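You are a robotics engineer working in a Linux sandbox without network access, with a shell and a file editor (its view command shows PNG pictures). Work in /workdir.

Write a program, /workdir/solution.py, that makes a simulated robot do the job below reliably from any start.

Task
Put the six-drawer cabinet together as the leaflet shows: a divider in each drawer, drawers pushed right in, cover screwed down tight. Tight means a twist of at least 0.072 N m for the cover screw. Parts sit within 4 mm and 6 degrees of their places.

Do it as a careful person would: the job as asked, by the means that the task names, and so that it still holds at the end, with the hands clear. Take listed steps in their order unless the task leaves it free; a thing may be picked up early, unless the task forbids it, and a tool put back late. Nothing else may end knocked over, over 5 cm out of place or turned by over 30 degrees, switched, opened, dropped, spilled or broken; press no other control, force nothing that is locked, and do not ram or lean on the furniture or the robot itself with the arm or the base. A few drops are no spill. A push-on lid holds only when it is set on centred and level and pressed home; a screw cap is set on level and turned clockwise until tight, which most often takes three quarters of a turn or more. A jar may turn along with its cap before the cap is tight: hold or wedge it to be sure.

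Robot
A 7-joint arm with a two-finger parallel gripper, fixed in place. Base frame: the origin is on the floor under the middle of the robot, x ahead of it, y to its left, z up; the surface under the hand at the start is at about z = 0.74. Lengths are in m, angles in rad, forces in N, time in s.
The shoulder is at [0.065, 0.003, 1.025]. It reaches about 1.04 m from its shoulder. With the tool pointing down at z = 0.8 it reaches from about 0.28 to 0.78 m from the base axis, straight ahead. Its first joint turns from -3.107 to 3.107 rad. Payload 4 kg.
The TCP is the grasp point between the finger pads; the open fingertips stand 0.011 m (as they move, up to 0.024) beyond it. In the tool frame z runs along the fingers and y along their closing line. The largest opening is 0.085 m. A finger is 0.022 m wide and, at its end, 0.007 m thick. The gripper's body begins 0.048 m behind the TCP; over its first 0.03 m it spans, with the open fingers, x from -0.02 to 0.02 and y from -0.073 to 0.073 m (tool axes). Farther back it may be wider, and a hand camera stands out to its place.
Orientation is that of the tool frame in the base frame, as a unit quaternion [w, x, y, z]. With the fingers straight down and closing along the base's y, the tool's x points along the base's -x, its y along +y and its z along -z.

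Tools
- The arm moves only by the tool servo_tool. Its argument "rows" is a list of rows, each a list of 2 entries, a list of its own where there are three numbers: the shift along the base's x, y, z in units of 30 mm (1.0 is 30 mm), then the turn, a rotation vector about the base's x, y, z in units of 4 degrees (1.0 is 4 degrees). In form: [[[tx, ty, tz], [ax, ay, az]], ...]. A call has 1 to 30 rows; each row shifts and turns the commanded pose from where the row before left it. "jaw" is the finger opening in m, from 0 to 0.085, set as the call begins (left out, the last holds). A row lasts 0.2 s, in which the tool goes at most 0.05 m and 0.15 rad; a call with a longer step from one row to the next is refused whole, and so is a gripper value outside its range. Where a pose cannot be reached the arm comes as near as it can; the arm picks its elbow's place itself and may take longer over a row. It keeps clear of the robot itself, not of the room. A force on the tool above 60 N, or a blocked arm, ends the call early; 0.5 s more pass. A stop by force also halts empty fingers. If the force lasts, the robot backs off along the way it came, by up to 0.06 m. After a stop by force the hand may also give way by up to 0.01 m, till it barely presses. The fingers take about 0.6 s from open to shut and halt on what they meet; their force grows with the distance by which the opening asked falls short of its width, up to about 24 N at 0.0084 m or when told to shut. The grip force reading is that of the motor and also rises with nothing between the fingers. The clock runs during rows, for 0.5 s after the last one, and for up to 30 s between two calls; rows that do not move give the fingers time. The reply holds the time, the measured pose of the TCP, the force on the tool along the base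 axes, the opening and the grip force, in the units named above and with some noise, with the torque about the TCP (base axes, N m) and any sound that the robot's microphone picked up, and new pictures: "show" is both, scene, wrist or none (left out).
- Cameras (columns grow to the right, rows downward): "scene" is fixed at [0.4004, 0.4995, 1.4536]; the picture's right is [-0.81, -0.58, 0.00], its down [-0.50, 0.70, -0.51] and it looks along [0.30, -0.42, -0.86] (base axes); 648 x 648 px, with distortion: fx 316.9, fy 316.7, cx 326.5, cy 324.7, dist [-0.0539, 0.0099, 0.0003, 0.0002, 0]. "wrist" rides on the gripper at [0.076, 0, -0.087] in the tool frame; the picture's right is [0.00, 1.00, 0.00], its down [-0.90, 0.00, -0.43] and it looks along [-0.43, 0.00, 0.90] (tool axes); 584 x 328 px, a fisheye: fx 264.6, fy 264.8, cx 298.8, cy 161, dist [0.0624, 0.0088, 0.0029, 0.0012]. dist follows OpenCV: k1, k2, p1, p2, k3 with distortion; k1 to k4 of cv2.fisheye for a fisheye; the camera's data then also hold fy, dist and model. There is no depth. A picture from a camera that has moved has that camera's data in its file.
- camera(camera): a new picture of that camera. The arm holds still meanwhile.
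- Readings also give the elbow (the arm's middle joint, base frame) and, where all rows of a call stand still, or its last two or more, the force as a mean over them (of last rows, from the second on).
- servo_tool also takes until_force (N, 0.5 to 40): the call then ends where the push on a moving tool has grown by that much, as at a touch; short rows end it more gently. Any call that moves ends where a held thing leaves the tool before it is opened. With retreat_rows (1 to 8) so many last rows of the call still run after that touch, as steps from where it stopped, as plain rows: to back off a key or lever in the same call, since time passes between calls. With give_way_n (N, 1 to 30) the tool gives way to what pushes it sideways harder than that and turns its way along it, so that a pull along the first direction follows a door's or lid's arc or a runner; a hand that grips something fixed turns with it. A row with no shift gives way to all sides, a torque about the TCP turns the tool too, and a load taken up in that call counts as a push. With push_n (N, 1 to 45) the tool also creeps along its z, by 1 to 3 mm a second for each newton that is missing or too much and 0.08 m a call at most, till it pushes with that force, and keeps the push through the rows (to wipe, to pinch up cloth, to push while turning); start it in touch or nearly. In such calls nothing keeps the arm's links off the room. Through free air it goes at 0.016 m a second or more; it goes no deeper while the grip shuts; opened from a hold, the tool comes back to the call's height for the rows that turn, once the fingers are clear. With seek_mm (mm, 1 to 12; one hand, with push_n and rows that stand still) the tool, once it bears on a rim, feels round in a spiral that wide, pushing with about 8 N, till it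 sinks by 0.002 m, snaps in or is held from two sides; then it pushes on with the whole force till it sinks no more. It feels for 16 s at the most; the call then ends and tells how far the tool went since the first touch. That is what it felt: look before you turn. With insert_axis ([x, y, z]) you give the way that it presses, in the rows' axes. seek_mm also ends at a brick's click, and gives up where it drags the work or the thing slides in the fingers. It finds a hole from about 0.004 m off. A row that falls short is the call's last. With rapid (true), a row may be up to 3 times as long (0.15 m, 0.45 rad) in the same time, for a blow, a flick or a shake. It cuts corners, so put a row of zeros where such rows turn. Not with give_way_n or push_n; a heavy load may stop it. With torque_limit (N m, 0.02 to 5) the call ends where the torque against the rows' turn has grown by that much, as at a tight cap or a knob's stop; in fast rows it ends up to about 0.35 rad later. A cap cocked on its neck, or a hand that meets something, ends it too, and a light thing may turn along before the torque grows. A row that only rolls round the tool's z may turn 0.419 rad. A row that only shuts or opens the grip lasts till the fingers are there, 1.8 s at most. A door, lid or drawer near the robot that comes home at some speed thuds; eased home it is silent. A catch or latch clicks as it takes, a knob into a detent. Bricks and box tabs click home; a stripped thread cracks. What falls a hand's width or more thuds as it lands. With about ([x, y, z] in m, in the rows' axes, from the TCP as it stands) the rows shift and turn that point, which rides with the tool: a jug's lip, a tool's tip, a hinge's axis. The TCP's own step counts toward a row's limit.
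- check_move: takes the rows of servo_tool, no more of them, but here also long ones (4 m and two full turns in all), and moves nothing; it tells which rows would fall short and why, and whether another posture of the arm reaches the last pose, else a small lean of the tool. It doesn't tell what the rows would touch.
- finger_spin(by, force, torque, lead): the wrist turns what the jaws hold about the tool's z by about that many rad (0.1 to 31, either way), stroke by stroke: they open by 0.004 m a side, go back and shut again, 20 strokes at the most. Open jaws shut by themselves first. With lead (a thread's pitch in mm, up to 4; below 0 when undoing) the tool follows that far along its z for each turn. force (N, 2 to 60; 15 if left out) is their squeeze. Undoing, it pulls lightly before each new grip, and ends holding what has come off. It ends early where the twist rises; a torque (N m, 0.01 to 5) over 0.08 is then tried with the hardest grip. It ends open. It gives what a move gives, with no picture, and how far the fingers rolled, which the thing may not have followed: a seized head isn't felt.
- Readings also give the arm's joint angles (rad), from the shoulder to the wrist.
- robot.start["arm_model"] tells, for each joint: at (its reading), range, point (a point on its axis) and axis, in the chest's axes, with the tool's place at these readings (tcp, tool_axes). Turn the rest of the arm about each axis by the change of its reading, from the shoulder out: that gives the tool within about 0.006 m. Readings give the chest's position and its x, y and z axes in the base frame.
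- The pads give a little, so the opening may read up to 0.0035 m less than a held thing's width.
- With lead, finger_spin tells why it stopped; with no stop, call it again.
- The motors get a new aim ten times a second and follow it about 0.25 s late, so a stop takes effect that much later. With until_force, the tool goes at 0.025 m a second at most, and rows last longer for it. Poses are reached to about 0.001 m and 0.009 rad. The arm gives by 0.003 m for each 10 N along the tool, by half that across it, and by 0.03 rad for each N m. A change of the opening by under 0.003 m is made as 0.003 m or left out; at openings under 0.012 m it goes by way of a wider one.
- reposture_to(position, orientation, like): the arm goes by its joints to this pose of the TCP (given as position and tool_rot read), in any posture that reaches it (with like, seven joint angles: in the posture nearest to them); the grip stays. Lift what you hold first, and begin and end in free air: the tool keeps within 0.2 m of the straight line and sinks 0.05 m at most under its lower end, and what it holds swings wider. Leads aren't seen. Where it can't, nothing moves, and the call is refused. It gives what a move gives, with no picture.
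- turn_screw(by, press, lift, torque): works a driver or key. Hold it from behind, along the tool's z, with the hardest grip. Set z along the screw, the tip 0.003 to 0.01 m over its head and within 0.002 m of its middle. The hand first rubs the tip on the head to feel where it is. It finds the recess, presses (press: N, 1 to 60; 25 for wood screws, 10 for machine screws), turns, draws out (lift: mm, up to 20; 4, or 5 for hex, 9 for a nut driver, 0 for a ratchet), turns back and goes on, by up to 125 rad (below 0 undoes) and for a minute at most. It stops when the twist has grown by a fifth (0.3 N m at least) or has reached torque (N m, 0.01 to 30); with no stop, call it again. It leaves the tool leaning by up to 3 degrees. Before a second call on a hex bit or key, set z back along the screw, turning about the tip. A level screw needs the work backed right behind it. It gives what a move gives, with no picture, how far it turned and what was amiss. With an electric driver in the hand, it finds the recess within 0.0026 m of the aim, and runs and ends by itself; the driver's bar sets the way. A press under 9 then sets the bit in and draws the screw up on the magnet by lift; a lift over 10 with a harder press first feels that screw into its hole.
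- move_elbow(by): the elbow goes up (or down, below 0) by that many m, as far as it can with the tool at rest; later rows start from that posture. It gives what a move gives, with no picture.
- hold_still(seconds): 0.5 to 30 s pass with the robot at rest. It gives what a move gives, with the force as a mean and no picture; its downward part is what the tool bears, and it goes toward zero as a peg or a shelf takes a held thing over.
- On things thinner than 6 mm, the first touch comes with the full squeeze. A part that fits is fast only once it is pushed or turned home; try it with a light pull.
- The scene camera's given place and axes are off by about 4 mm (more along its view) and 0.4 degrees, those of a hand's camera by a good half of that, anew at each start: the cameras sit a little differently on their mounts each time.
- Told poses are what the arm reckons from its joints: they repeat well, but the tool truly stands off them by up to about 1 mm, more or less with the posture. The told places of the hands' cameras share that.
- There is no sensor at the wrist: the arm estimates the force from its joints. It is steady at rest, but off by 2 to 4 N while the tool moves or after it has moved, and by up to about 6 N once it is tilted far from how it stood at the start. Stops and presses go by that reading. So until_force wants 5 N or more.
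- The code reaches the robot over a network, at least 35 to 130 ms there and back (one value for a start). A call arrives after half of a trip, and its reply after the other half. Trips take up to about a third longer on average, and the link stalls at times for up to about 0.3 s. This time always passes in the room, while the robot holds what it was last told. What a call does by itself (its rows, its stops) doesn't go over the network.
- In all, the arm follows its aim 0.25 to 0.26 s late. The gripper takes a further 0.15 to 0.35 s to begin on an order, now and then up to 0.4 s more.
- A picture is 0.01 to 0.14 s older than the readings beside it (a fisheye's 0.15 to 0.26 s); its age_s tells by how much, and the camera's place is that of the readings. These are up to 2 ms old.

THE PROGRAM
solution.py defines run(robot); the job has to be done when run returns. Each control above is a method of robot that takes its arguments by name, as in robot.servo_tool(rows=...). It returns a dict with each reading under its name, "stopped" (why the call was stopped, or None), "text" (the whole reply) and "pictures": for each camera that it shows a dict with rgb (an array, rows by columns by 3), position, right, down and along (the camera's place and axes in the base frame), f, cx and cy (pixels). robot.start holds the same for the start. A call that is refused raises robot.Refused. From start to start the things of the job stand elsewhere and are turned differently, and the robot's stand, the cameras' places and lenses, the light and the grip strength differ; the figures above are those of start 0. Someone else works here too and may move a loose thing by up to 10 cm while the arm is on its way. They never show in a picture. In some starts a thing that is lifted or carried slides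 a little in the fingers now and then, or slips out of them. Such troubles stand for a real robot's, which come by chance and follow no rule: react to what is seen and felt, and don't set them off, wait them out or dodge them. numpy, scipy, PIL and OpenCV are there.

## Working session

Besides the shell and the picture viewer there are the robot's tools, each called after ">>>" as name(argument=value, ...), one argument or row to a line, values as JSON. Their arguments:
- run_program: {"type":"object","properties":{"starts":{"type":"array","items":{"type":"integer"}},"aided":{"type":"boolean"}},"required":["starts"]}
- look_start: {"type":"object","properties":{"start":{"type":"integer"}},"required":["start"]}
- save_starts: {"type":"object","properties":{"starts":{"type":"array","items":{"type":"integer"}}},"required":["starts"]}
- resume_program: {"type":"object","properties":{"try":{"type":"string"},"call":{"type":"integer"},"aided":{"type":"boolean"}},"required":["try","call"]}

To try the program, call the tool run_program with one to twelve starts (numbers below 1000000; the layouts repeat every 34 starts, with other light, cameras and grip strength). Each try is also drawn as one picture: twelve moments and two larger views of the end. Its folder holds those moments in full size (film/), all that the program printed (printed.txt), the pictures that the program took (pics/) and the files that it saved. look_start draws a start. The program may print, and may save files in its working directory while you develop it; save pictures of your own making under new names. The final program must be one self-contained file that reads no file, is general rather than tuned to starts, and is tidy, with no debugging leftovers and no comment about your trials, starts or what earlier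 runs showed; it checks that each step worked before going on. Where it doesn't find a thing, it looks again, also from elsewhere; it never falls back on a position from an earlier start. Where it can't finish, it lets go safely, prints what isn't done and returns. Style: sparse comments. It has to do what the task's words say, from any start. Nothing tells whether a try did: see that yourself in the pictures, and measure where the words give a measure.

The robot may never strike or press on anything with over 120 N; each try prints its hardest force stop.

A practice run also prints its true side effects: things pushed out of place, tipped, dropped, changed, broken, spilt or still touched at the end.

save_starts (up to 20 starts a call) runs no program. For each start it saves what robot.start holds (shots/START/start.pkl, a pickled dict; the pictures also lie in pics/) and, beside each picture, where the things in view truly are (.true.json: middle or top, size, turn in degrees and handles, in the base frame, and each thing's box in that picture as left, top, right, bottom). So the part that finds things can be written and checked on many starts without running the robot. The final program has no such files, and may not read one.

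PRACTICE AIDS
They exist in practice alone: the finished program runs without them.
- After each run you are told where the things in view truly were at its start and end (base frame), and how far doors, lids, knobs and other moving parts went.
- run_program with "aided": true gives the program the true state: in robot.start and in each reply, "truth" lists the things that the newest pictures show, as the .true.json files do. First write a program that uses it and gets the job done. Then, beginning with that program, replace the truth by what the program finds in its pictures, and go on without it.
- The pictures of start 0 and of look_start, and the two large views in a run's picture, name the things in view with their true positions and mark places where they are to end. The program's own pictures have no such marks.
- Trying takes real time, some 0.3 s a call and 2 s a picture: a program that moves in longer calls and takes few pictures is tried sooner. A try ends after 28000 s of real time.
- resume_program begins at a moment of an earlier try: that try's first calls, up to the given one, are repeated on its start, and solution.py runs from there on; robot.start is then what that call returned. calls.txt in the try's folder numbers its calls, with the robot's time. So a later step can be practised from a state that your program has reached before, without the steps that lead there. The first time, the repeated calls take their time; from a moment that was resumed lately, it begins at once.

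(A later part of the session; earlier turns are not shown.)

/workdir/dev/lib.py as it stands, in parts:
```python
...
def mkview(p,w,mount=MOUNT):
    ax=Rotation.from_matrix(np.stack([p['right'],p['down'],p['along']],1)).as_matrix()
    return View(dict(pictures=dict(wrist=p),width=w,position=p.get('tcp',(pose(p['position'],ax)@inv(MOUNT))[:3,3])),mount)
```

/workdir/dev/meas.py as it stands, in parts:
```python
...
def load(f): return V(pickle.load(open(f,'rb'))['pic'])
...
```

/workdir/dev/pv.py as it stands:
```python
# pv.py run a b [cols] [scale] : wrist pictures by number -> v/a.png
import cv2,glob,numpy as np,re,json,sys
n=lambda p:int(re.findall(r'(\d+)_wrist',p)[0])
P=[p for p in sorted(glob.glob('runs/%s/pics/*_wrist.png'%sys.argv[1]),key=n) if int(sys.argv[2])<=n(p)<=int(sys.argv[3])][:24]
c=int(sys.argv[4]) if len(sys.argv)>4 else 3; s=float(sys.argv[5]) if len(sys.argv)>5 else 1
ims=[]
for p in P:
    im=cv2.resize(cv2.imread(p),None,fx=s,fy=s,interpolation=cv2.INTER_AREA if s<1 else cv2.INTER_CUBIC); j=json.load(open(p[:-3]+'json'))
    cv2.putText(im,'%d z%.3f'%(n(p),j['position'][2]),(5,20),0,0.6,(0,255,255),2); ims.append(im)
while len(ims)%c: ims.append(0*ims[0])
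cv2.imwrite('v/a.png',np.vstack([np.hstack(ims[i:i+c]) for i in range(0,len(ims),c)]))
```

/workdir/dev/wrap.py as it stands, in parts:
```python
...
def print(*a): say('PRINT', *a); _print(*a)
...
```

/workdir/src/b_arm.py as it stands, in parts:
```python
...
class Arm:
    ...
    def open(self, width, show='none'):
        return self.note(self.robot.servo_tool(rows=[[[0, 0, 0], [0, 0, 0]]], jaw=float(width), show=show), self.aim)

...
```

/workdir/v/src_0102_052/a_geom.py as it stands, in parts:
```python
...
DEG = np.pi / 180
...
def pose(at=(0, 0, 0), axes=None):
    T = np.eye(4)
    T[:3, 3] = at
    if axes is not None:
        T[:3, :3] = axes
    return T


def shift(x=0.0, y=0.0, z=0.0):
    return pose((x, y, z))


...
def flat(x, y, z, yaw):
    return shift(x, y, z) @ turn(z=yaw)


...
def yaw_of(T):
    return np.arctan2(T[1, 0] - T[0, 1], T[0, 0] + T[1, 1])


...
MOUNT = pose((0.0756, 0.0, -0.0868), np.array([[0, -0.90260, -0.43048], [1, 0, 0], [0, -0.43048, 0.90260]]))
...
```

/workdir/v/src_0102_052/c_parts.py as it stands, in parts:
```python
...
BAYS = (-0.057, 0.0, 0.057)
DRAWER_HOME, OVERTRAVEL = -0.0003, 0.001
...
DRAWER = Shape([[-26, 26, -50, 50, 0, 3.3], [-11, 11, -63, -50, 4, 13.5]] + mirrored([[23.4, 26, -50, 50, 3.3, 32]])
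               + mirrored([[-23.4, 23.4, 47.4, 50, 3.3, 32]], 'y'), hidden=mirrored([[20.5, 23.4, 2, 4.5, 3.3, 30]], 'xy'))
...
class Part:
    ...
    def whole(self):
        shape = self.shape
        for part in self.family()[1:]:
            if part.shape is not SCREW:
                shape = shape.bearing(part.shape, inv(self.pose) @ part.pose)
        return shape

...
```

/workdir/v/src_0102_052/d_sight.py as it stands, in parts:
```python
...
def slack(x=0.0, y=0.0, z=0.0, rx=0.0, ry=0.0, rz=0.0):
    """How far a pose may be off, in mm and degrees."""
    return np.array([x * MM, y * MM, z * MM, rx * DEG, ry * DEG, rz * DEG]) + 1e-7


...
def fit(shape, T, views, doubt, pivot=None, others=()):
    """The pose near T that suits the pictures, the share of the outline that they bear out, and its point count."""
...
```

```bash
cd /workdir && sed -n 1,250p src/d_sight.py
```

```text
# ---------------------------------------------------------------- pictures

# log(red / green) and log(blue / green), less the table's
TINTS = {'table': [(0, 0)], 'grey': [(-0.06, 0.15)], 'teal': [(-0.3, 0.28)], 'wood': [(0.2, -0.1)],
         'blue': [(-0.4, 0.75), (-0.7, 1.0)], 'yellow': [(0.2, -0.8), (0.22, -1.5)], 'other': [(-0.6, -0.3), (0.7, -0.3)]}
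COLOURS = list(TINTS)


class View:
    """A picture of the wrist camera, with the tool's pose and the opening at that moment."""

    def __init__(self, reply, mount):
        self.lens = picture = reply['pictures']['wrist']
        self.width = reply['width']
        self.image = picture['rgb'].astype(np.float32)
        axes = Rotation.from_matrix(np.stack([picture['right'], picture['down'], picture['along']], 1)).as_matrix()
        self.tool = pose(reply['position'], axes @ MOUNT[:3, :3].T)
        self.camera = self.tool @ mount
        grain = np.abs(self.image - cv2.GaussianBlur(self.image, (0, 0), 2))
        self.faint = 0.8 + 1.1 * np.median(grain)
        self.labels = None

    def project(self, points):
        p, lens = apply(inv(self.camera), points), self.lens
        r = np.hypot(p[..., 0], p[..., 1]) + 1e-12
        angle = np.arctan2(r, p[..., 2])
        scale = angle * np.polyval(list(lens['dist'][3::-1]) + [1], angle ** 2) / r
        return np.stack([p[..., 0] * scale * lens['f'] + lens['cx'], p[..., 1] * scale * lens['fy'] + lens['cy']], -1)

    def shows(self, points, others=(), border=4):
        """Which points lie in the picture, not hidden by the hand or the other parts."""
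        pixels, eye = self.project(points), self.camera[:3, 3]
        seen = ((pixels > border) & (pixels < np.array(self.image.shape[1::-1]) - 1 - border)).all(1)
        for boxes, T in [(finger_boxes(self.width), self.tool)] + [(part.shape.boxes, part.pose) for part in others]:
            seen[seen] = ~hides(boxes, apply(inv(T), eye), apply(inv(T), points[seen]))
        return seen

    def tones(self, blur=1.2):
        """Per pixel: the two colour ratios and the brightness, as logarithms."""
        r, g, b = np.log(cv2.GaussianBlur(self.image, (0, 0), blur) + 3).transpose(2, 0, 1)
        return np.stack([r - g, b - g, g], -1)

    def colours(self, points, table):
        """The index in COLOURS of what the picture shows at these points."""
        if self.labels is None:
            tones = self.tones() - table
            away = [np.min([np.linalg.norm(tones[..., :2] - tint, axis=-1) for tint in TINTS[name]], 0) for name in COLOURS]
            self.labels = np.argmin(away, 0)
            self.labels[(self.labels < 2) & (tones[..., 2] < -1.2)] = COLOURS.index('other')
        return self.labels[self.cells(self.project(points))]

    def cells(self, pixels):
        """Rows and columns of the nearest pixels."""
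        pixels = np.clip(np.rint(pixels).astype(int), 0, np.array(self.image.shape[1::-1]) - 1)
        return pixels[..., 1], pixels[..., 0]

    def likeness(self, colour, table):
        """Per pixel, from -1 to 1, how much more it is like this colour than like any other, glare allowed for."""
        tones, white = self.tones(0.8) - table, np.array(TINTS['grey'][0])
        own = np.min([np.linalg.norm(tones[..., :2] - tint - glare * (white - tint), axis=-1) + 0.06 * glare
                      for tint in TINTS[colour] for glare in (0, 0.2, 0.4, 0.6)], 0)
        rest = np.min([np.linalg.norm(tones[..., :2] - tint, axis=-1)
                       for name in COLOURS if name != colour for tint in TINTS[name]], 0)
        return np.where((colour == 'grey') & (tones[..., 2] < -1), -1, np.clip((rest - own) / 0.08, -1, 1))

    def edges(self, parts):
        """For each of 12 directions, how far each pixel is from an edge that runs so and is none of the parts'."""
        smooth = cv2.GaussianBlur(self.image, (0, 0), 0.9)
        dx, dy = (cv2.Sobel(smooth, -1, *order, scale=1 / 8) for order in ((1, 0), (0, 1)))
        xx, yy, xy = ((a * b).sum(2) for a, b in ((dx, dx), (dy, dy), (dx, dy)))
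        across, slope = 0.5 * np.arctan2(2 * xy, xx - yy), np.sqrt(xx + yy)
        grid, step = np.mgrid[:slope.shape[0], :slope.shape[1]], np.array([np.sin(across), np.cos(across)])
        flanks = np.maximum(*(ndimage.map_coordinates(slope, grid + k * step, order=1) for k in (-1, 1)))
        ridge = slope > np.maximum(1.6 * self.faint, flanks)
        known = np.zeros((12,) + slope.shape, np.uint8)
        for part in parts:
            edges = Edges(self, part.shape, part.pose, [other for other in parts if other is not part], 0, 9999)
            bins = np.rint(np.arctan2(*edges.normals.T[::-1]) * 12 / np.pi).astype(int) % 12
            known[(bins, *self.cells(edges.pixels))] = 1
        maps = []
        for i in range(12):
            along = ridge & (np.abs(wrap(2 * across - i * np.pi / 6)) < 0.55)
            old = cv2.dilate(known[i], np.ones((5, 5))) > 0
            maps.append(np.minimum(*(cv2.distanceTransform(np.uint8(~mask), cv2.DIST_L2, 3) + extra
                                     for mask, extra in ((along & ~old, 0), (along, 1.5)))))
        return np.array(maps)

    def ground(self, size):
        """The picture without what is smaller than so many pixels, and how much each pixel stands out from that."""
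        plain = copy.copy(self)
        plain.image, plain.labels = np.float32(cv2.medianBlur(np.uint8(self.image), size)), None
        return plain, np.abs(self.tones(0.8) - plain.tones(0.8)) @ np.float32([1, 2, 0.5])

    def steel(self, table):
        """Per pixel, how much greyer and brighter it is than the ground round it; a shadow counts for little."""
        own, plain = (view.tones(0.8) - table for view in (self, self.ground(41)[0]))
        tinge, rest = (np.linalg.norm(tones[..., :2] - TINTS['grey'][0], axis=-1) for tones in (plain, own))
        light = (own - plain)[..., 2]
        return np.float32(np.minimum(3 * np.maximum(tinge - rest, 0) + np.maximum(0.5 * light, -0.25 * light), 0.45))


def table_tone(views):
    tones = np.concatenate([view.tones(2)[10:200:3, 100:-100:3].reshape(-1, 3) for view in views])
    counts, *bins = np.histogram2d(tones[:, 0], tones[:, 1], 100, [[-1, 1], [-1, 1]])
    counts = ndimage.gaussian_filter(counts, 1)
    # The table is the most yellowish of the colours that fill much of the pictures.
    peaks = np.argwhere((counts == ndimage.maximum_filter(counts, 5)) & (counts > 0.3 * counts.max()))
    i, j = peaks[peaks[:, 1].argmin()]
    return np.median(tones[np.linalg.norm(tones[:, :2] - [bins[0][i] + 0.01, bins[1][j] + 0.01], axis=1) < 0.05], 0)


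# ---------------------------------------------------------------- fitting a shape's edges to pictures

class Edges:
    """The edges that a picture shows across a shape's outline, up to reach pixels from it."""

    def __init__(self, view, shape, T, others, reach, most=900):
        self.view = view
        local, tangents = shape.outline(apply(inv(T), view.camera[:3, 3]))
        points, tangents = apply(T, local), tangents @ T[:3, :3].T
        pixels = view.project(points)
        along = (view.project(points + 1e-3 * tangents) - pixels) / 1e-3
        length = np.linalg.norm(along, axis=1)
        keep = np.flatnonzero((isinstance(shape, Lines) | view.shows(points, others)) & (length > 2))
        keep = keep[::len(keep) // most + 1]
        self.local, self.pixels, self.normals = local[keep], pixels[keep], unit(along[keep])[:, ::-1] * [-1, 1]
        broadside = np.linalg.norm(np.cross(unit(points - view.camera[:3, 3]), unit(tangents)), axis=1)
        self.worth = np.minimum(2 * broadside, 1)[keep]
        along = unit(along[keep]) * np.clip(length[keep, None] / 10, 0.25, 1)
        steps = np.arange(-np.ceil(2 * reach) - 5, np.ceil(2 * reach) + 6) / 2
        self.offsets = steps[4:-4]
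        self.peaks = self.strength = np.zeros((0, len(self.offsets)))
        if len(keep):
            xy = (self.pixels[:, None] + steps[:, None] * self.normals[:, None]).astype(np.float32)
            profile = np.mean([cv2.remap(view.image, xy + np.float32(k * along[:, None]), None, cv2.INTER_CUBIC,
                                         borderMode=cv2.BORDER_REPLICATE) for k in (-2.4, -1.2, 0, 1.2, 2.4)], 0)
            slope = np.linalg.norm(2 * ndimage.gaussian_filter1d(profile, 1.3, axis=1, order=1), axis=2)[:, 3:-3]
            before, at, after = slope[:, :-2], slope[:, 1:-1], slope[:, 2:]
            self.peaks = self.offsets + 0.25 * (before - after) / np.minimum(before - 2 * at + after, -1e-6)
            self.strength = np.clip((at / view.faint - 1) / 2.5, 0, 1) * ((at > before) & (at >= after))

    def match(self, spread):
        """Takes the likeliest edge for each point; gives how many points' worth of the outline are borne out."""
        merit = self.strength * np.exp(-0.5 * (np.clip(self.peaks / spread, -9, 9)) ** 2)
        best = np.arange(len(merit)), merit.argmax(1)
        self.weights = self.strength[best]
        self.found = self.pixels + self.normals * np.where(self.weights > 0, self.peaks[best], 0)[:, None]
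        return merit[best] @ self.worth

    def misfit(self, T, pivot):
        """Pixels from the outline to the matched edges, and how the outline answers to a nudge about the pivot."""
        points = apply(T, self.local)
        pixels = self.view.project(points)
        pull = np.stack([((self.view.project(points + 1e-5 * axis) - pixels) * self.normals).sum(1) / 1e-5
                         for axis in pivot[:3, :3].T], 1)
        return ((self.found - pixels) * self.normals).sum(1), np.c_[pull, np.cross(apply(inv(pivot), points), pull)]

    def trust(self, miss, spread):
        return self.weights * self.worth / (1 + (miss / spread) ** 2) ** 2 / 0.7 ** 2


def slack(x=0.0, y=0.0, z=0.0, rx=0.0, ry=0.0, rz=0.0):
    """How far a pose may be off, in mm and degrees."""
    return np.array([x * MM, y * MM, z * MM, rx * DEG, ry * DEG, rz * DEG]) + 1e-7


def search(shape, T, views, doubt, pivot, others):
    """The nudge within the doubt that puts most of the outline on edges, tried over the three widest ways."""
    sets = [Edges(view, shape, T, others, 1, 900 // len(views)) for view in views]
    for edges in sets:
        edges.match(1)
    motion = np.concatenate([edges.misfit(T, pivot)[1] for edges in sets]) * doubt
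    if len(motion) < 3:
        return np.zeros(6)
    travel = np.sqrt(np.mean(motion ** 2, 0))
    ways = np.argsort(-travel)[:3]
    counts = np.clip(np.ceil(travel[ways] / 0.6), 1, 14).astype(int)
    blur = max(0.6, 0.8 * (travel[ways] / counts).max())
    reach = min(np.percentile(np.abs(motion[:, ways]).sum(1), 90) + 2, 45)
    sets = [Edges(view, shape, T, others, reach, 900 // len(views)) for view in views]
    strength = np.concatenate([edges.strength * edges.worth[:, None] for edges in sets])
    merit = ndimage.grey_dilation(np.log(strength + 1e-3), mode='nearest',
                                  structure=-0.5 * (np.arange(-12, 13)[None] / 2 / blur) ** 2)
    merit = np.exp(merit).astype(np.float32)
    merit[:, [0, -1]] = 0
    grid = np.array(list(itertools.product(*[np.linspace(-1, 1, 2 * n + 1) for n in counts])), np.float32)
    columns = np.float32(2 * motion[:, ways]) @ grid.T + np.float32(merit.shape[1] / 2)
    score = np.take_along_axis(merit, np.clip(columns, 0, merit.shape[1] - 1).astype(np.int32), 1).mean(0)
    step = np.zeros(6)
    step[ways] = grid[np.argmax(score * (1 - 0.03 * (grid ** 2).sum(1)))]
    return step * doubt


def fit(shape, T, views, doubt, pivot=None, others=()):
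    """The pose near T that suits the pictures, the share of the outline that they bear out, and its point count."""
    pivot = T if pivot is None else pivot
    step = search(shape, T, views, doubt, pivot, others)
    for spread in (1.5, 1.0, 0.7):
        sets = [Edges(view, shape, nudge(T, step, pivot), others, 2 * spread) for view in views]
        merit, count = sum(edges.match(spread) for edges in sets), sum(edges.worth.sum() for edges in sets)
        for _ in range(3):
            normal, pull = np.diag(4 / doubt ** 2), -4 * step / doubt ** 2
            for edges in sets:
                miss, motion = edges.misfit(nudge(T, step, pivot), pivot)
                weighed = motion.T * edges.trust(miss, spread)
                normal, pull = normal + weighed @ motion, pull + weighed @ miss
            step = step + np.linalg.solve(normal, pull)
    return nudge(T, step, pivot), merit / max(count, 8), count


def fit_held(shape, T, view, pivot, others):
    """As fit, for a part between the pads: it can slide and swivel along them, and hardly move across them."""
    options = [fit(shape, T, [view], slack(1.5, 0.7, 1.2, 0.7, 1.2, 0.7), pivot, others)]
    for swivel in (0, -5, 5, -10, 10, -16, 16):
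        slid, share, count = fit(shape, nudge(T, slack(z=2, ry=swivel), pivot), [view],
                                 slack(6, 0.7, 6, 0.7, 3.5, 0.7), pivot, others)
        options.append((slid, share - 0.04 - 0.002 * abs(swivel), count))
    return max(options, key=lambda option: (option[1] - 0.3) * option[2])


def plate_end(part, T, view, table):
    """How far along its length a plate seen edge-on stands from T, by the lower corner nearer the camera."""
    side, offsets = np.sign(apply(inv(T), view.camera[:3, 3])[0]), np.arange(-60, 61) * 1e-4
    points = apply(T, [[(side * (part.shape.high[0] + x), y * part.shape.high[1], 0) for y in (-0.4, 0, 0.4)]
                       for x in offsets])
    profile = cv2.remap(view.image, np.float32(view.project(points)), None, cv2.INTER_CUBIC).mean(1)
    tones = np.log(np.maximum(ndimage.gaussian_filter1d(profile, 3, axis=0), 0) + 3)
    tints = tones[:, [0, 2]] - tones[:, [1]] - table[:2]
    change = np.linalg.norm(tints[20:] - tints[:-20], axis=1)
    edge = 10 + np.argmax(change >= max(0.6 * change.max(), 0.15))
    if change.max() < 0.15 or np.linalg.norm(tints[:edge - 9].mean(0) - TINTS[part.kind.colour][0]) > 0.3:
        return np.inf
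    slope = np.linalg.norm(ndimage.gaussian_filter1d(profile, 3.5, axis=0, order=1), axis=1)
    return side * offsets[edge + np.argmax(slope[edge:edge + 13])]


def lying_screw(views, spot, table, parts):
    """The pose of a screw that lies near a spot on a plain level, and how well its silhouette and its edges match."""
    xy = np.stack(np.mgrid[-56:57, -56:57], -1) * 0.5 * MM
    points = spot + np.dstack([xy, np.full(xy.shape[:2], 0.0033)])
    steel = np.mean([cv2.remap(view.steel(table), np.float32(view.project(points)), None, cv2.INTER_LINEAR)
                     for view in views], 0)
    options = []
    for yaw in np.arange(0, 360, 5) * DEG:
        local = xy[28:-28, 28:-28] @ turn(z=yaw)[:2, :2]
        along, across = np.abs(np.array([local, local - [0.0067, 0]]) / MM).transpose(3, 0, 1, 2)
        out = np.minimum(np.maximum(along[0] - 8.7, across[0] - 2.1), np.maximum(along[1] - 2.4, across[1] - 4.15))
        figure = np.float32(np.clip(0.5 - out, 0, 1))
```

```bash
cd /workdir && cat dev/lib.py | head -30; cat > dev/q60.py <<'E'
# q60.py run x y yaw pics... : drawer depths in single pictures of a closed cabinet
exec(open('/workdir/dev/lib.py').read())
import sys
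run=sys.argv[1]; x,y,yaw=map(float,sys.argv[2:5])
def pic(n):
    f='/workdir/runs/%s/pics/%03d_wrist.'%(run,n); p=json.load(open(f+'json')); p['rgb']=cv2.imread(f+'png')[:,:,::-1].copy()
    return mkview(p,0.05,MOUNT)
def cab(T,cover=True):
    F=Part('frame',T); P=[F]
    S=Part('shelf',T@shift(0,-0.0025,0.0498),F); P.append(S)
    if cover: P.append(Part('cover',T@shift(z=0.086),F))
    D=[Part(c+' drawer',T@shift(b,DRAWER_HOME,z)) for c,z in (('blue',0.0156),('yellow',0.0533)) for b in BAYS]
    return F,P,D
for n in sys.argv[5:]:
    cover=n[0]!='o'; n=int(n.strip('o'))
    v=pic(n); F,P,D=cab(flat(x,y,0.74,yaw*DEG),cover)
    T=F.pose
    for d in (slack(8,8,3,rz=4),slack(2,2,2,0.5,0.5,1)): T,s,c=fit(F.whole(),T,[v],d,others=D)
    F,P,D=cab(T,cover); out=[]
    for d in D:
        R,sh,ct=fit(DRAWER,d.pose@shift(y=-0.004),[v],slack(1.2,7,0.3,rz=1),others=P+[o for o in D if o is not d])
        out.append('%5.1f(%.2f,%3d)'%((inv(T)@R)[1,3]*1e3,sh,ct))
    print(n,np.round(T[:3,3],4),'%.1f'%(yaw_of(T)/DEG),'%.2f %d'%(s,c),' '.join(out))
E
python dev/pv.py 053_start66 318 343 4 0.75
```

```text
import sys,pickle,glob,json,time
for f in sorted(glob.glob('/workdir/src/*.py')): exec(compile(open(f).read(),f,'exec'))
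np.set_printoptions(precision=3,suppress=True,linewidth=170)
def truth(s):
    T={}
    for c in ('scene','wrist'):
        for t in json.load(open(f'/workdir/shots/{s%34}/pics/000_{c}.true.json'))['things']: T[(t['name'],tuple(t['centre']))]=t
    out=[]
    for t in T.values():
        n=t['name']; P=flat(t['centre'][0],t['centre'][1],.74,t['yaw']*DEG)
        k={'cabinet frame':'frame','cabinet back panel':'panel','cabinet shelf':'shelf','cabinet cover':'cover','blue plastic drawer':'blue','yellow plastic drawer':'yellow','white divider':'divider'}.get(n,n)
        if k in('blue','yellow'): P=P@shift(y=.0065)
        if k in('panel','divider'): P=P@shift(z=.005)
        out.append((k,P))
    return out
SH=dict(frame=FRAME,panel=PANEL,shelf=SHELF,cover=COVER,blue=DRAWER,yellow=DRAWER,divider=DIVIDER)

def mkview(p,w,mount=MOUNT):
    ax=Rotation.from_matrix(np.stack([p['right'],p['down'],p['along']],1)).as_matrix()
    return View(dict(pictures=dict(wrist=p),width=w,position=p.get('tcp',(pose(p['position'],ax)@inv(MOUNT))[:3,3])),mount)
```

View /workdir/v/a.png

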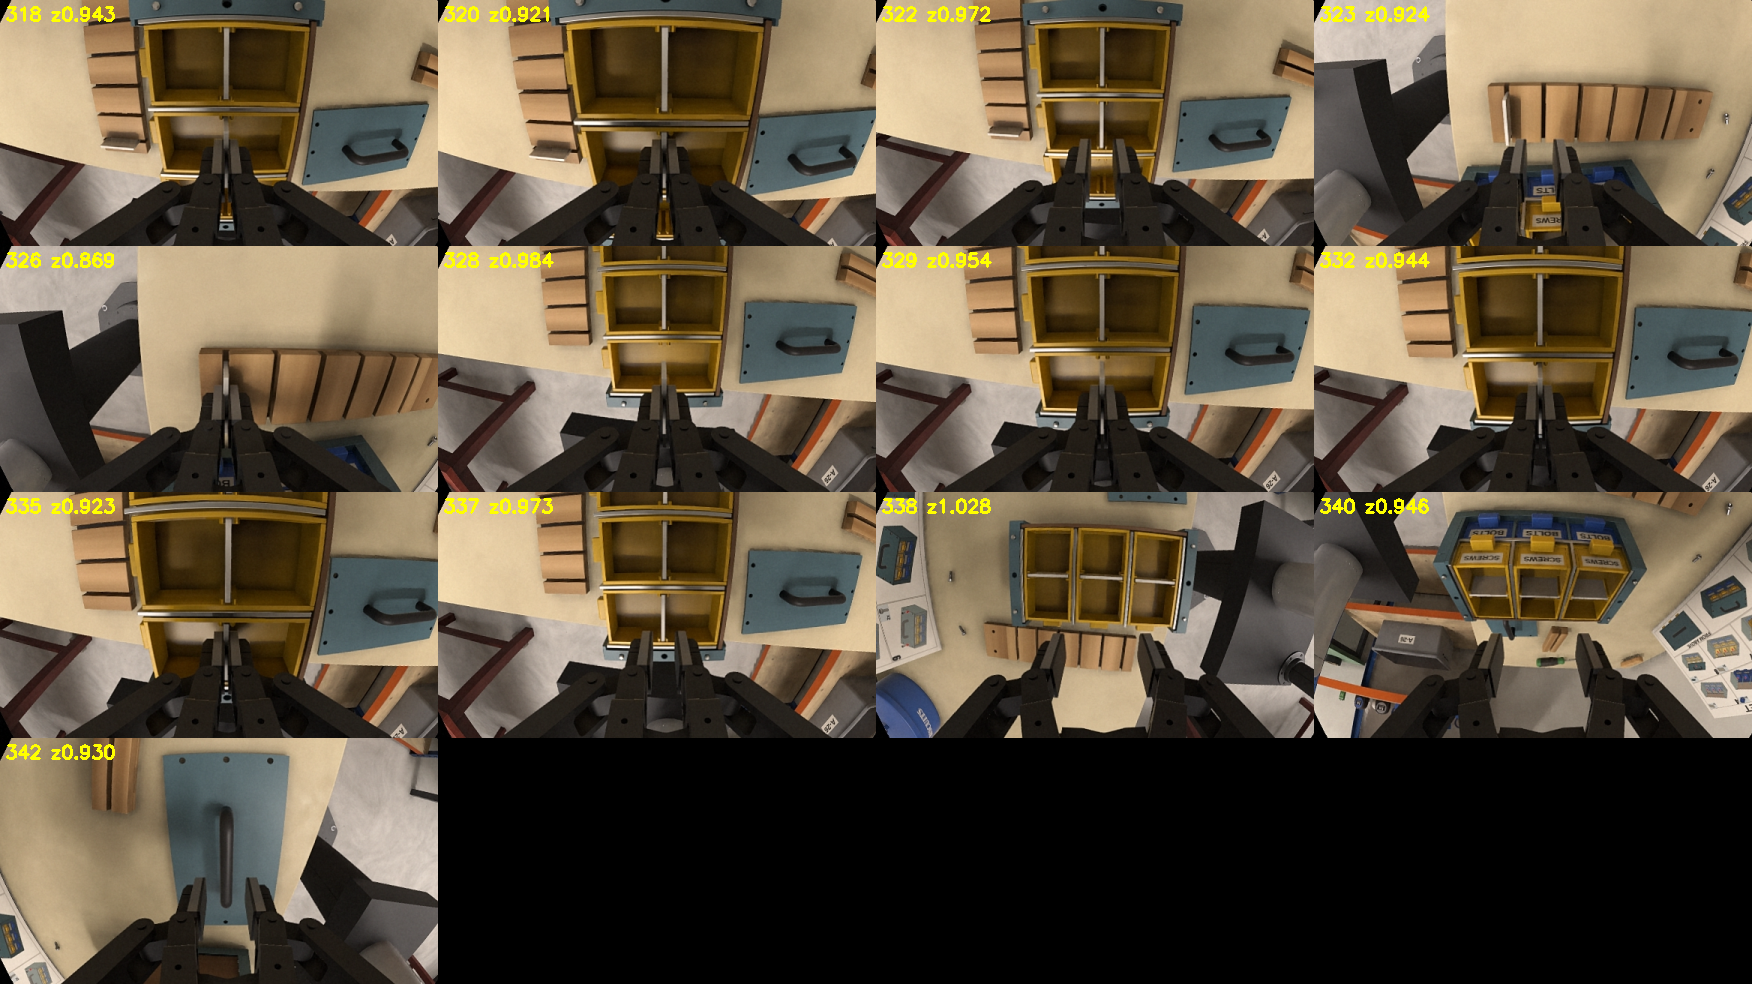

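```bash
cd /workdir && for y in 0 180; do python dev/q60.py 053_start66 0.413 0.056 $y 360 368 ; done
```

```text
360 [0.411 0.058 0.738] 4.6 0.55 639   1.4(0.58, 83)  -3.7(0.62, 76) -10.9(0.80, 20)  -2.7(0.64, 46)  -3.4(0.68, 47)   0.4(0.77, 73)
368 [0.412 0.055 0.734] 6.9 0.67 581 -10.9(0.99, 14) -10.8(0.85, 24) -10.6(0.71, 24)  -1.9(0.99,  8)   0.7(0.87, 37)   1.5(0.88, 38)
360 [0.407 0.06  0.738] -178.8 0.47 645   1.1(0.60, 86)   3.2(0.56, 57)  -4.8(0.47,108)  -0.0(0.69, 95)  -6.6(0.57,115)  -0.9(0.56, 72)
368 [0.406 0.062 0.738] -176.9 0.54 635   3.1(0.66, 52)  -4.1(0.60, 76)  -0.3(0.44, 59)   3.0(0.67, 53)   0.7(0.68, 55)   0.9(0.73, 28)
```

```bash
cd /workdir && python dev/q60.py 053_start66 0.413 0.056 186 o338 o340 358 360 368 369 370 375 376 385 509 512 519 520 521 522 523 526 528; python dev/pv.py 053_start66 389 526 4 0.75
```

```text
338 [0.413 0.055 0.739] -172.7 0.61 660  -4.3(0.00,  0)  -4.3(0.00,  0)  -4.3(0.00,  0)  -0.4(0.64,276)  -0.3(0.68,348)  -2.0(0.75,312)
340 [0.414 0.052 0.738] -172.9 0.84 456  -0.9(0.43, 59)  -1.2(0.64, 65)  -1.3(0.67, 71)  -0.0(0.80,329)   0.2(0.79,341)  -0.9(0.78,326)
358 [0.414 0.056 0.739] -172.2 0.64 327   1.2(0.67, 32)   0.8(0.72, 35)  -0.2(0.75, 31)  -4.6(0.61, 51)   0.4(0.67, 34)  -7.2(0.77,  7)
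360 [0.414 0.052 0.738] -172.7 0.69 642  -0.1(0.70, 76)  -0.4(0.72, 76)  -0.7(0.74, 93)  -1.0(0.71,101)   0.2(0.79, 94)  -0.7(0.73, 94)
368 [0.412 0.054 0.735] -171.7 0.72 570   1.2(0.64, 57)  -6.0(0.60, 88)  -0.6(0.57, 44)   1.6(0.66, 55)   1.2(0.79, 63)  -3.6(0.88, 18)
369 [0.412 0.055 0.736] -172.4 0.81 219  -0.5(0.75, 39)  -4.3(0.00,  0)  -2.9(0.01,  1)  -0.6(0.74, 36)  -4.3(0.00,  0)  -4.3(0.00,  0)
370 [0.412 0.056 0.735] -172.5 0.89 492   0.1(0.57,  6)  -0.3(0.65, 14)  -0.4(0.96, 19)   0.5(0.89, 20)  -0.9(0.69, 18)  -0.9(0.94, 20)
375 [0.415 0.058 0.74 ] -173.1 0.49 453  -2.6(0.65, 92)   1.6(0.68, 36)  -4.3(0.00,  0)  -7.4(0.67,127)  -2.6(0.69, 14)  -4.3(0.00,  0)
376 [0.415 0.058 0.741] -172.8 0.76 338  -8.0(0.53, 84)   0.1(0.34,  3)  -4.3(0.00,  0)  -9.1(0.55, 20)  -4.3(0.00,  0)  -4.3(0.00,  0)
385 [0.415 0.059 0.741] -173.0 0.65 316  -9.1(0.47, 94)  -6.8(0.59, 17)  -4.3(0.00,  0) -10.5(0.55, 39)  -4.3(0.00,  0)  -4.3(0.00,  0)
509 [0.414 0.057 0.742] -173.1 0.62 313  -4.8(0.64, 51)  -0.8(0.64, 37)  -0.0(0.60, 29)  -6.0(0.71, 54)  -4.7(0.66, 56)  -4.0(0.20,  2)
512 [0.415 0.052 0.738] -173.2 0.75 626  -4.8(0.66,109)  -1.8(0.76, 94)  -1.1(0.78, 93)  -4.8(0.75,111)  -4.0(0.80,112)  -3.3(0.78, 99)
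519 [0.414 0.055 0.735] -173.4 0.82 458  -3.4(0.69, 74)  -0.8(0.68, 57)  -4.3(0.00,  0)  -5.4(0.85, 68)  -5.5(0.73, 76)  -0.3(1.00,  8)
520 [0.413 0.058 0.74 ] -173.1 0.76 236  -4.2(0.53, 64)  -4.3(0.00,  0)  -4.3(0.00,  0)  -6.4(0.76, 58)  -4.3(0.00,  0)  -4.3(0.00,  0)
521 [0.413 0.055 0.735] -173.2 0.76 606  -4.6(0.72, 51)  -1.8(0.74, 39)   3.3(0.54, 21)  -6.0(0.80, 55)  -4.5(0.72, 48)  -2.8(0.56, 38)
522 [0.413 0.054 0.737] -173.1 0.80 278  -4.3(0.00,  0)  -4.3(0.00,  0)  -4.3(0.00,  0)  -4.3(0.47,  5)  -4.3(0.08,  1)  -4.3(0.00,  0)
523 [0.413 0.056 0.735] -173.0 0.65 607   3.0(0.38, 78)   2.9(0.29, 73)   3.1(0.42, 63)  -4.3(0.00,  0)  -4.3(0.00,  0)  -4.3(0.00,  0)
526 [0.413 0.056 0.74 ] -174.0 0.00 0  -4.3(0.00,  0)  -4.3(0.00,  0)  -4.3(0.00,  0)  -4.3(0.00,  0)  -4.3(0.00,  0)  -4.3(0.00,  0)
528 [0.415 0.056 0.74 ] -173.1 0.96 17  -4.3(0.00,  0)  -4.3(0.00,  0)  -4.3(0.00,  0)  -4.3(0.00,  0)  -4.3(0.00,  0)  -4.3(0.00,  0)
```

View /workdir/v/a.png

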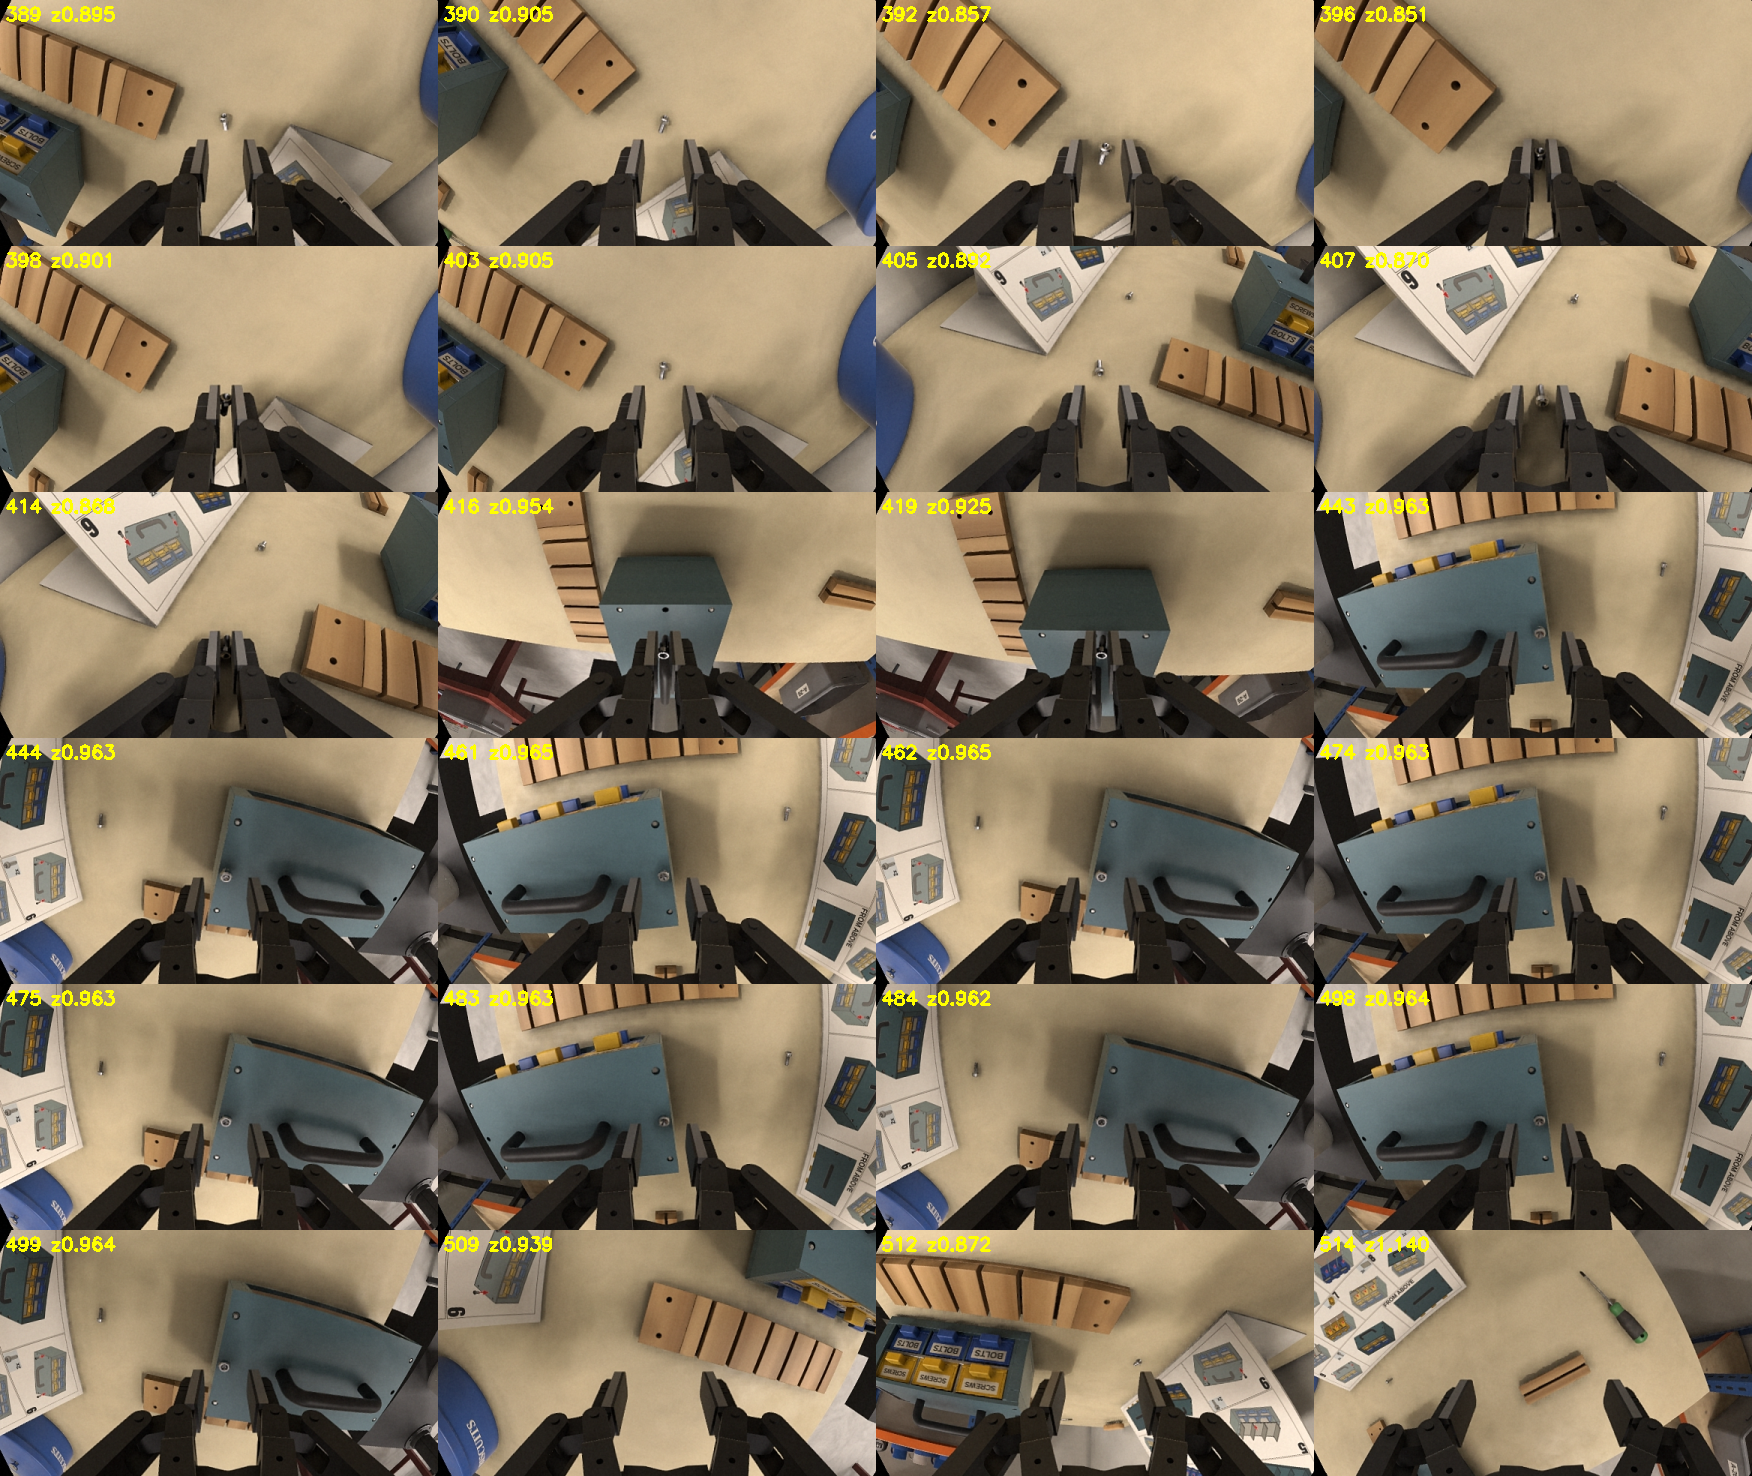

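```bash
cd /workdir && python dev/q60.py 053_start66 0.413 0.056 187 389 405 407 414 416 419 443 444 461 462 474 475 483 484 498 499 | cut -c1-160
```

```text
389 [0.415 0.059 0.741] -173.1 0.57 330   2.0(0.58, 54)   3.5(0.41, 18)  -4.3(0.00,  0) -10.4(0.58, 56)  -4.3(0.00,  0)  -4.3(0.00,  0)
405 [0.414 0.054 0.74 ] -172.6 0.57 444   1.0(0.61, 73)   0.7(0.45, 16)  -4.3(0.00,  0)  -9.5(0.59, 68)  -4.3(0.00,  0)  -4.3(0.00,  0)
407 [0.416 0.06  0.741] -173.5 0.72 252  -7.5(0.39, 30)  -4.3(0.00,  0)  -4.3(0.00,  0)  -4.3(0.00,  0)  -4.3(0.00,  0)  -4.3(0.00,  0)
414 [0.416 0.059 0.741] -173.5 0.74 202  -7.3(0.71, 19)  -4.3(0.00,  0)  -4.3(0.00,  0)  -4.3(0.00,  0)  -4.3(0.00,  0)  -4.3(0.00,  0)
416 [0.41  0.054 0.74 ] -172.6 0.59 356  -4.3(0.00,  0)  -4.3(0.00,  0)  -4.3(0.00,  0)  -4.3(0.00,  0)  -4.3(0.00,  0)  -4.3(0.00,  0)
419 [0.411 0.053 0.739] -172.2 0.67 267  -4.3(0.00,  0)  -4.3(0.00,  0)  -4.3(0.00,  0)  -4.3(0.00,  0)  -4.3(0.00,  0)  -4.3(0.00,  0)
443 [0.414 0.055 0.737] -172.8 0.67 662  -4.7(0.76, 48)  -2.0(0.83, 38)  -1.0(0.80, 38)  -6.2(0.78, 52)  -4.9(0.79, 46)  -1.6(0.77, 28)
444 [0.412 0.057 0.738] -172.9 0.72 725  -4.3(0.00,  0)  -4.3(0.00,  0)  -4.3(0.00,  0)  -4.3(0.00,  0)  -4.3(0.00,  0)  -4.3(0.00,  0)
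461 [0.414 0.054 0.736] -173.0 0.72 628  -4.9(0.80, 48)  -2.1(0.82, 38)  -1.1(0.81, 38)  -6.2(0.75, 52)  -4.9(0.87, 42)  -1.6(0.81, 28)
462 [0.412 0.056 0.741] -172.9 0.70 726  -4.3(0.00,  0)  -4.3(0.00,  0)  -4.3(0.00,  0)  -4.3(0.00,  0)  -4.3(0.00,  0)  -4.3(0.00,  0)
474 [0.414 0.054 0.738] -173.0 0.68 659  -4.8(0.78, 48)  -2.1(0.85, 38)  -1.1(0.81, 38)  -6.3(0.75, 52)  -4.9(0.81, 44)  -1.6(0.77, 28)
475 [0.412 0.056 0.739] -173.0 0.69 726  -4.3(0.00,  0)  -4.3(0.00,  0)  -4.3(0.00,  0)  -4.3(0.00,  0)  -4.3(0.00,  0)  -4.3(0.00,  0)
483 [0.414 0.053 0.736] -173.3 0.70 658  -5.0(0.74, 51)  -2.2(0.83, 38)  -1.1(0.85, 40)  -6.4(0.75, 54)  -3.4(0.72, 35)  -1.7(0.79, 28)
484 [0.412 0.056 0.74 ] -173.2 0.69 725  -4.3(0.00,  0)  -4.3(0.00,  0)  -4.3(0.00,  0)  -4.3(0.00,  0)  -4.3(0.00,  0)  -4.3(0.00,  0)
498 [0.414 0.054 0.737] -173.2 0.63 629  -4.9(0.78, 48)  -2.1(0.80, 38)  -1.1(0.75, 38)  -6.4(0.79, 51)  -4.9(0.86, 45)  -1.7(0.80, 28)
499 [0.412 0.056 0.738] -173.3 0.69 725  -4.3(0.00,  0)  -4.3(0.00,  0)  -4.3(0.00,  0)  -4.3(0.00,  0)  -4.3(0.00,  0)  -4.3(0.00,  0)
```

```bash
cd /workdir && python - <<'E'
import cv2,numpy as np
ims=[]
for n,box in [(360,(0,90,240,250)),(375,(0,130,240,290)),(376,(0,30,200,163)),(385,(0,60,240,220)),(389,(0,90,240,250)),(398,(0,80,240,240)),(403,(0,80,240,240)),(405,(384,30,584,163)),(512,(0,90,240,250))]:
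    im=cv2.imread('runs/053_start66/pics/%03d_wrist.png'%n)[box[1]:box[3],box[0]:box[2]]
    im=(255*(im/255)**0.7).astype(np.uint8)
    im=cv2.resize(im,(600,400),interpolation=cv2.INTER_CUBIC); cv2.putText(im,str(n),(5,20),0,0.7,(0,0,255),2); ims.append(im)
cv2.imwrite('v/a.png',np.vstack([np.hstack(ims[i:i+3]) for i in (0,3,6)]))
E
cat runs/053_start66/pics/419_wrist.json | head -c 900; echo; head -5 runs/053_start66/calls.txt; sed -n 327,396p runs/053_start66/calls.txt | awk '{printf "%s:%s ", $1,$2} END{print ""}'
```

```text
{"position": [0.6194, 0.0725, 0.9248], "right": [0.1182, -0.9927, -0.0217], "down": [-0.7168, -0.1005, 0.69], "along": [-0.6872, -0.066, -0.7234], "f": 264.6, "cx": 298.8, "cy": 161.0, "fy": 264.8, "dist": [0.0624, 0.0088, 0.0029, 0.0012], "model": "fisheye", "age_s": 0.218}
1 6.2 s servo_tool
2 7.3 s servo_tool
3 9.7 s servo_tool
4 12.1 s servo_tool
5 14.2 s servo_tool
327:800.8 328:807.4 329:810.3 330:823.8 331:825.4 332:827.3 333:828.1 334:829.0 335:830.7 336:832.0 337:833.6 338:836.3 339:838.7 340:840.4 341:841.6 342:843.4 343:852.8 344:854.3 345:856.3 346:857.0 347:858.0 348:859.7 349:860.8 350:862.4 351:864.9 352:867.1 353:868.8 354:870.0 355:871.7 356:878.8 357:882.8 358:884.0 359:886.0 360:886.8 361:887.5 362:888.3 363:889.0 364:889.8 365:890.7 366:891.9 367:893.5 368:898.8 369:900.9 370:903.2 371:904.2 372:905.4 373:906.2 374:906.9 375:907.7 376:908.4 377:909.1 378:909.9 379:910.6 380:913.1 381:914.0 382:914.8 383:915.5 384:917.3 385:918.2 386:920.0 387:920.9 388:922.7 389:923.6 390:924.4 391:926.4 392:927.3 393:928.5 394:932.2 395:938.5 396:940.0 
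```

View /workdir/v/a.png

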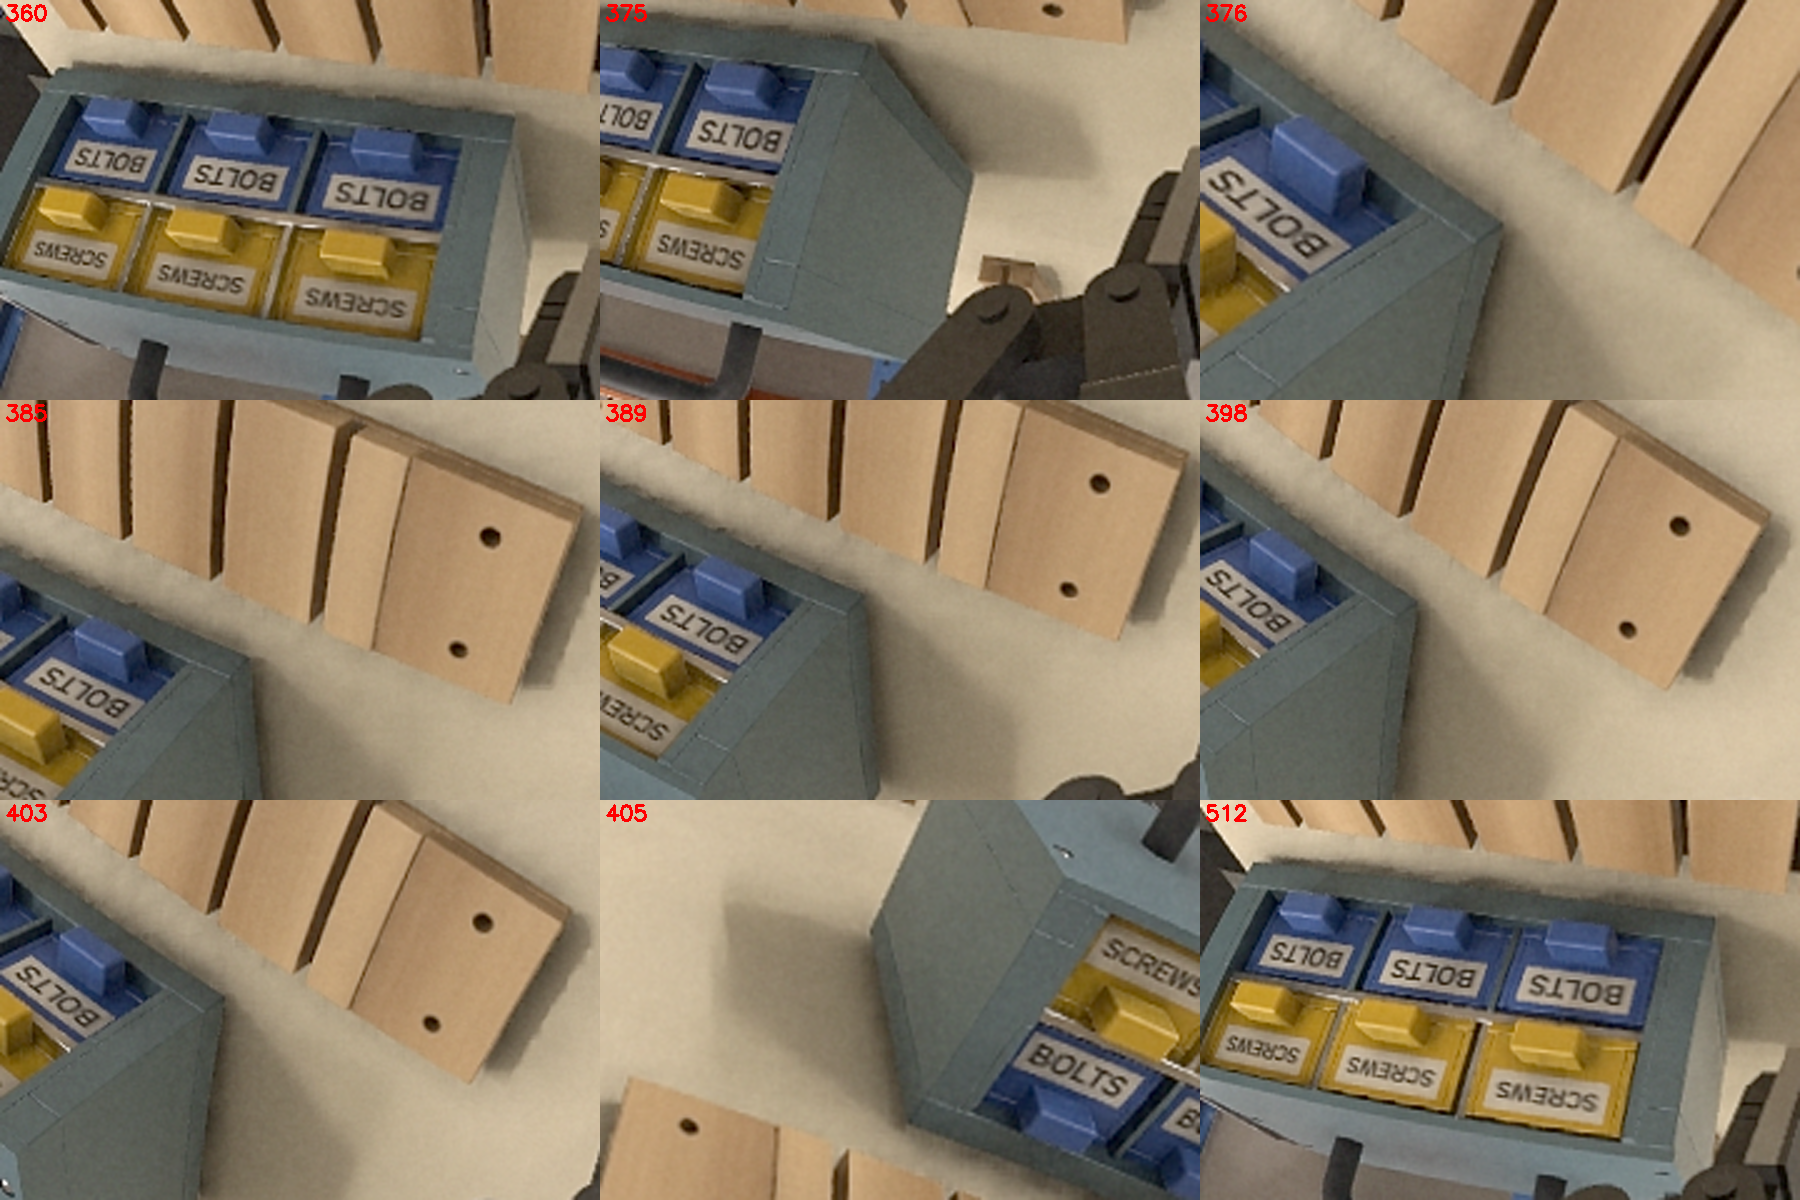

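```bash
cd /workdir && cat > solution.py <<'E'
def run(robot):
    print(robot.start['position'], robot.start['force'], robot.start['width'], robot.start['stopped'])
    print(robot.start.get('text'))
E
cat runs/053_start64/printed.txt; grep -c . runs/053_start64/calls.txt; grep -v servo_tool runs/053_start64/calls.txt | head -30; ls runs/053_start64/film
```

```text
Not done: screwing the cover down and the steps after it; no screw is to be seen.
1849
1 8.4 s reposture_to
253 672.4 s reposture_to
501 1142.2 s finger_spin
519 1237.5 s finger_spin
530 1296.8 s finger_spin
543 1355.1 s finger_spin
588 1512.4 s reposture_to
889 2609.3 s reposture_to
1001 3020.1 s reposture_to
1243 3972.5 s reposture_to
1343 4380.7 s reposture_to
1399 4601.8 s reposture_to
1602 5381.7 s reposture_to
00_0s.png
01_114s.png
02_264s.png
03_546s.png
04_1030s.png
05_1546s.png
06_2342s.png
07_3204s.png
08_4162s.png
09_4857s.png
10_5669s.png
11_6342s.png
```

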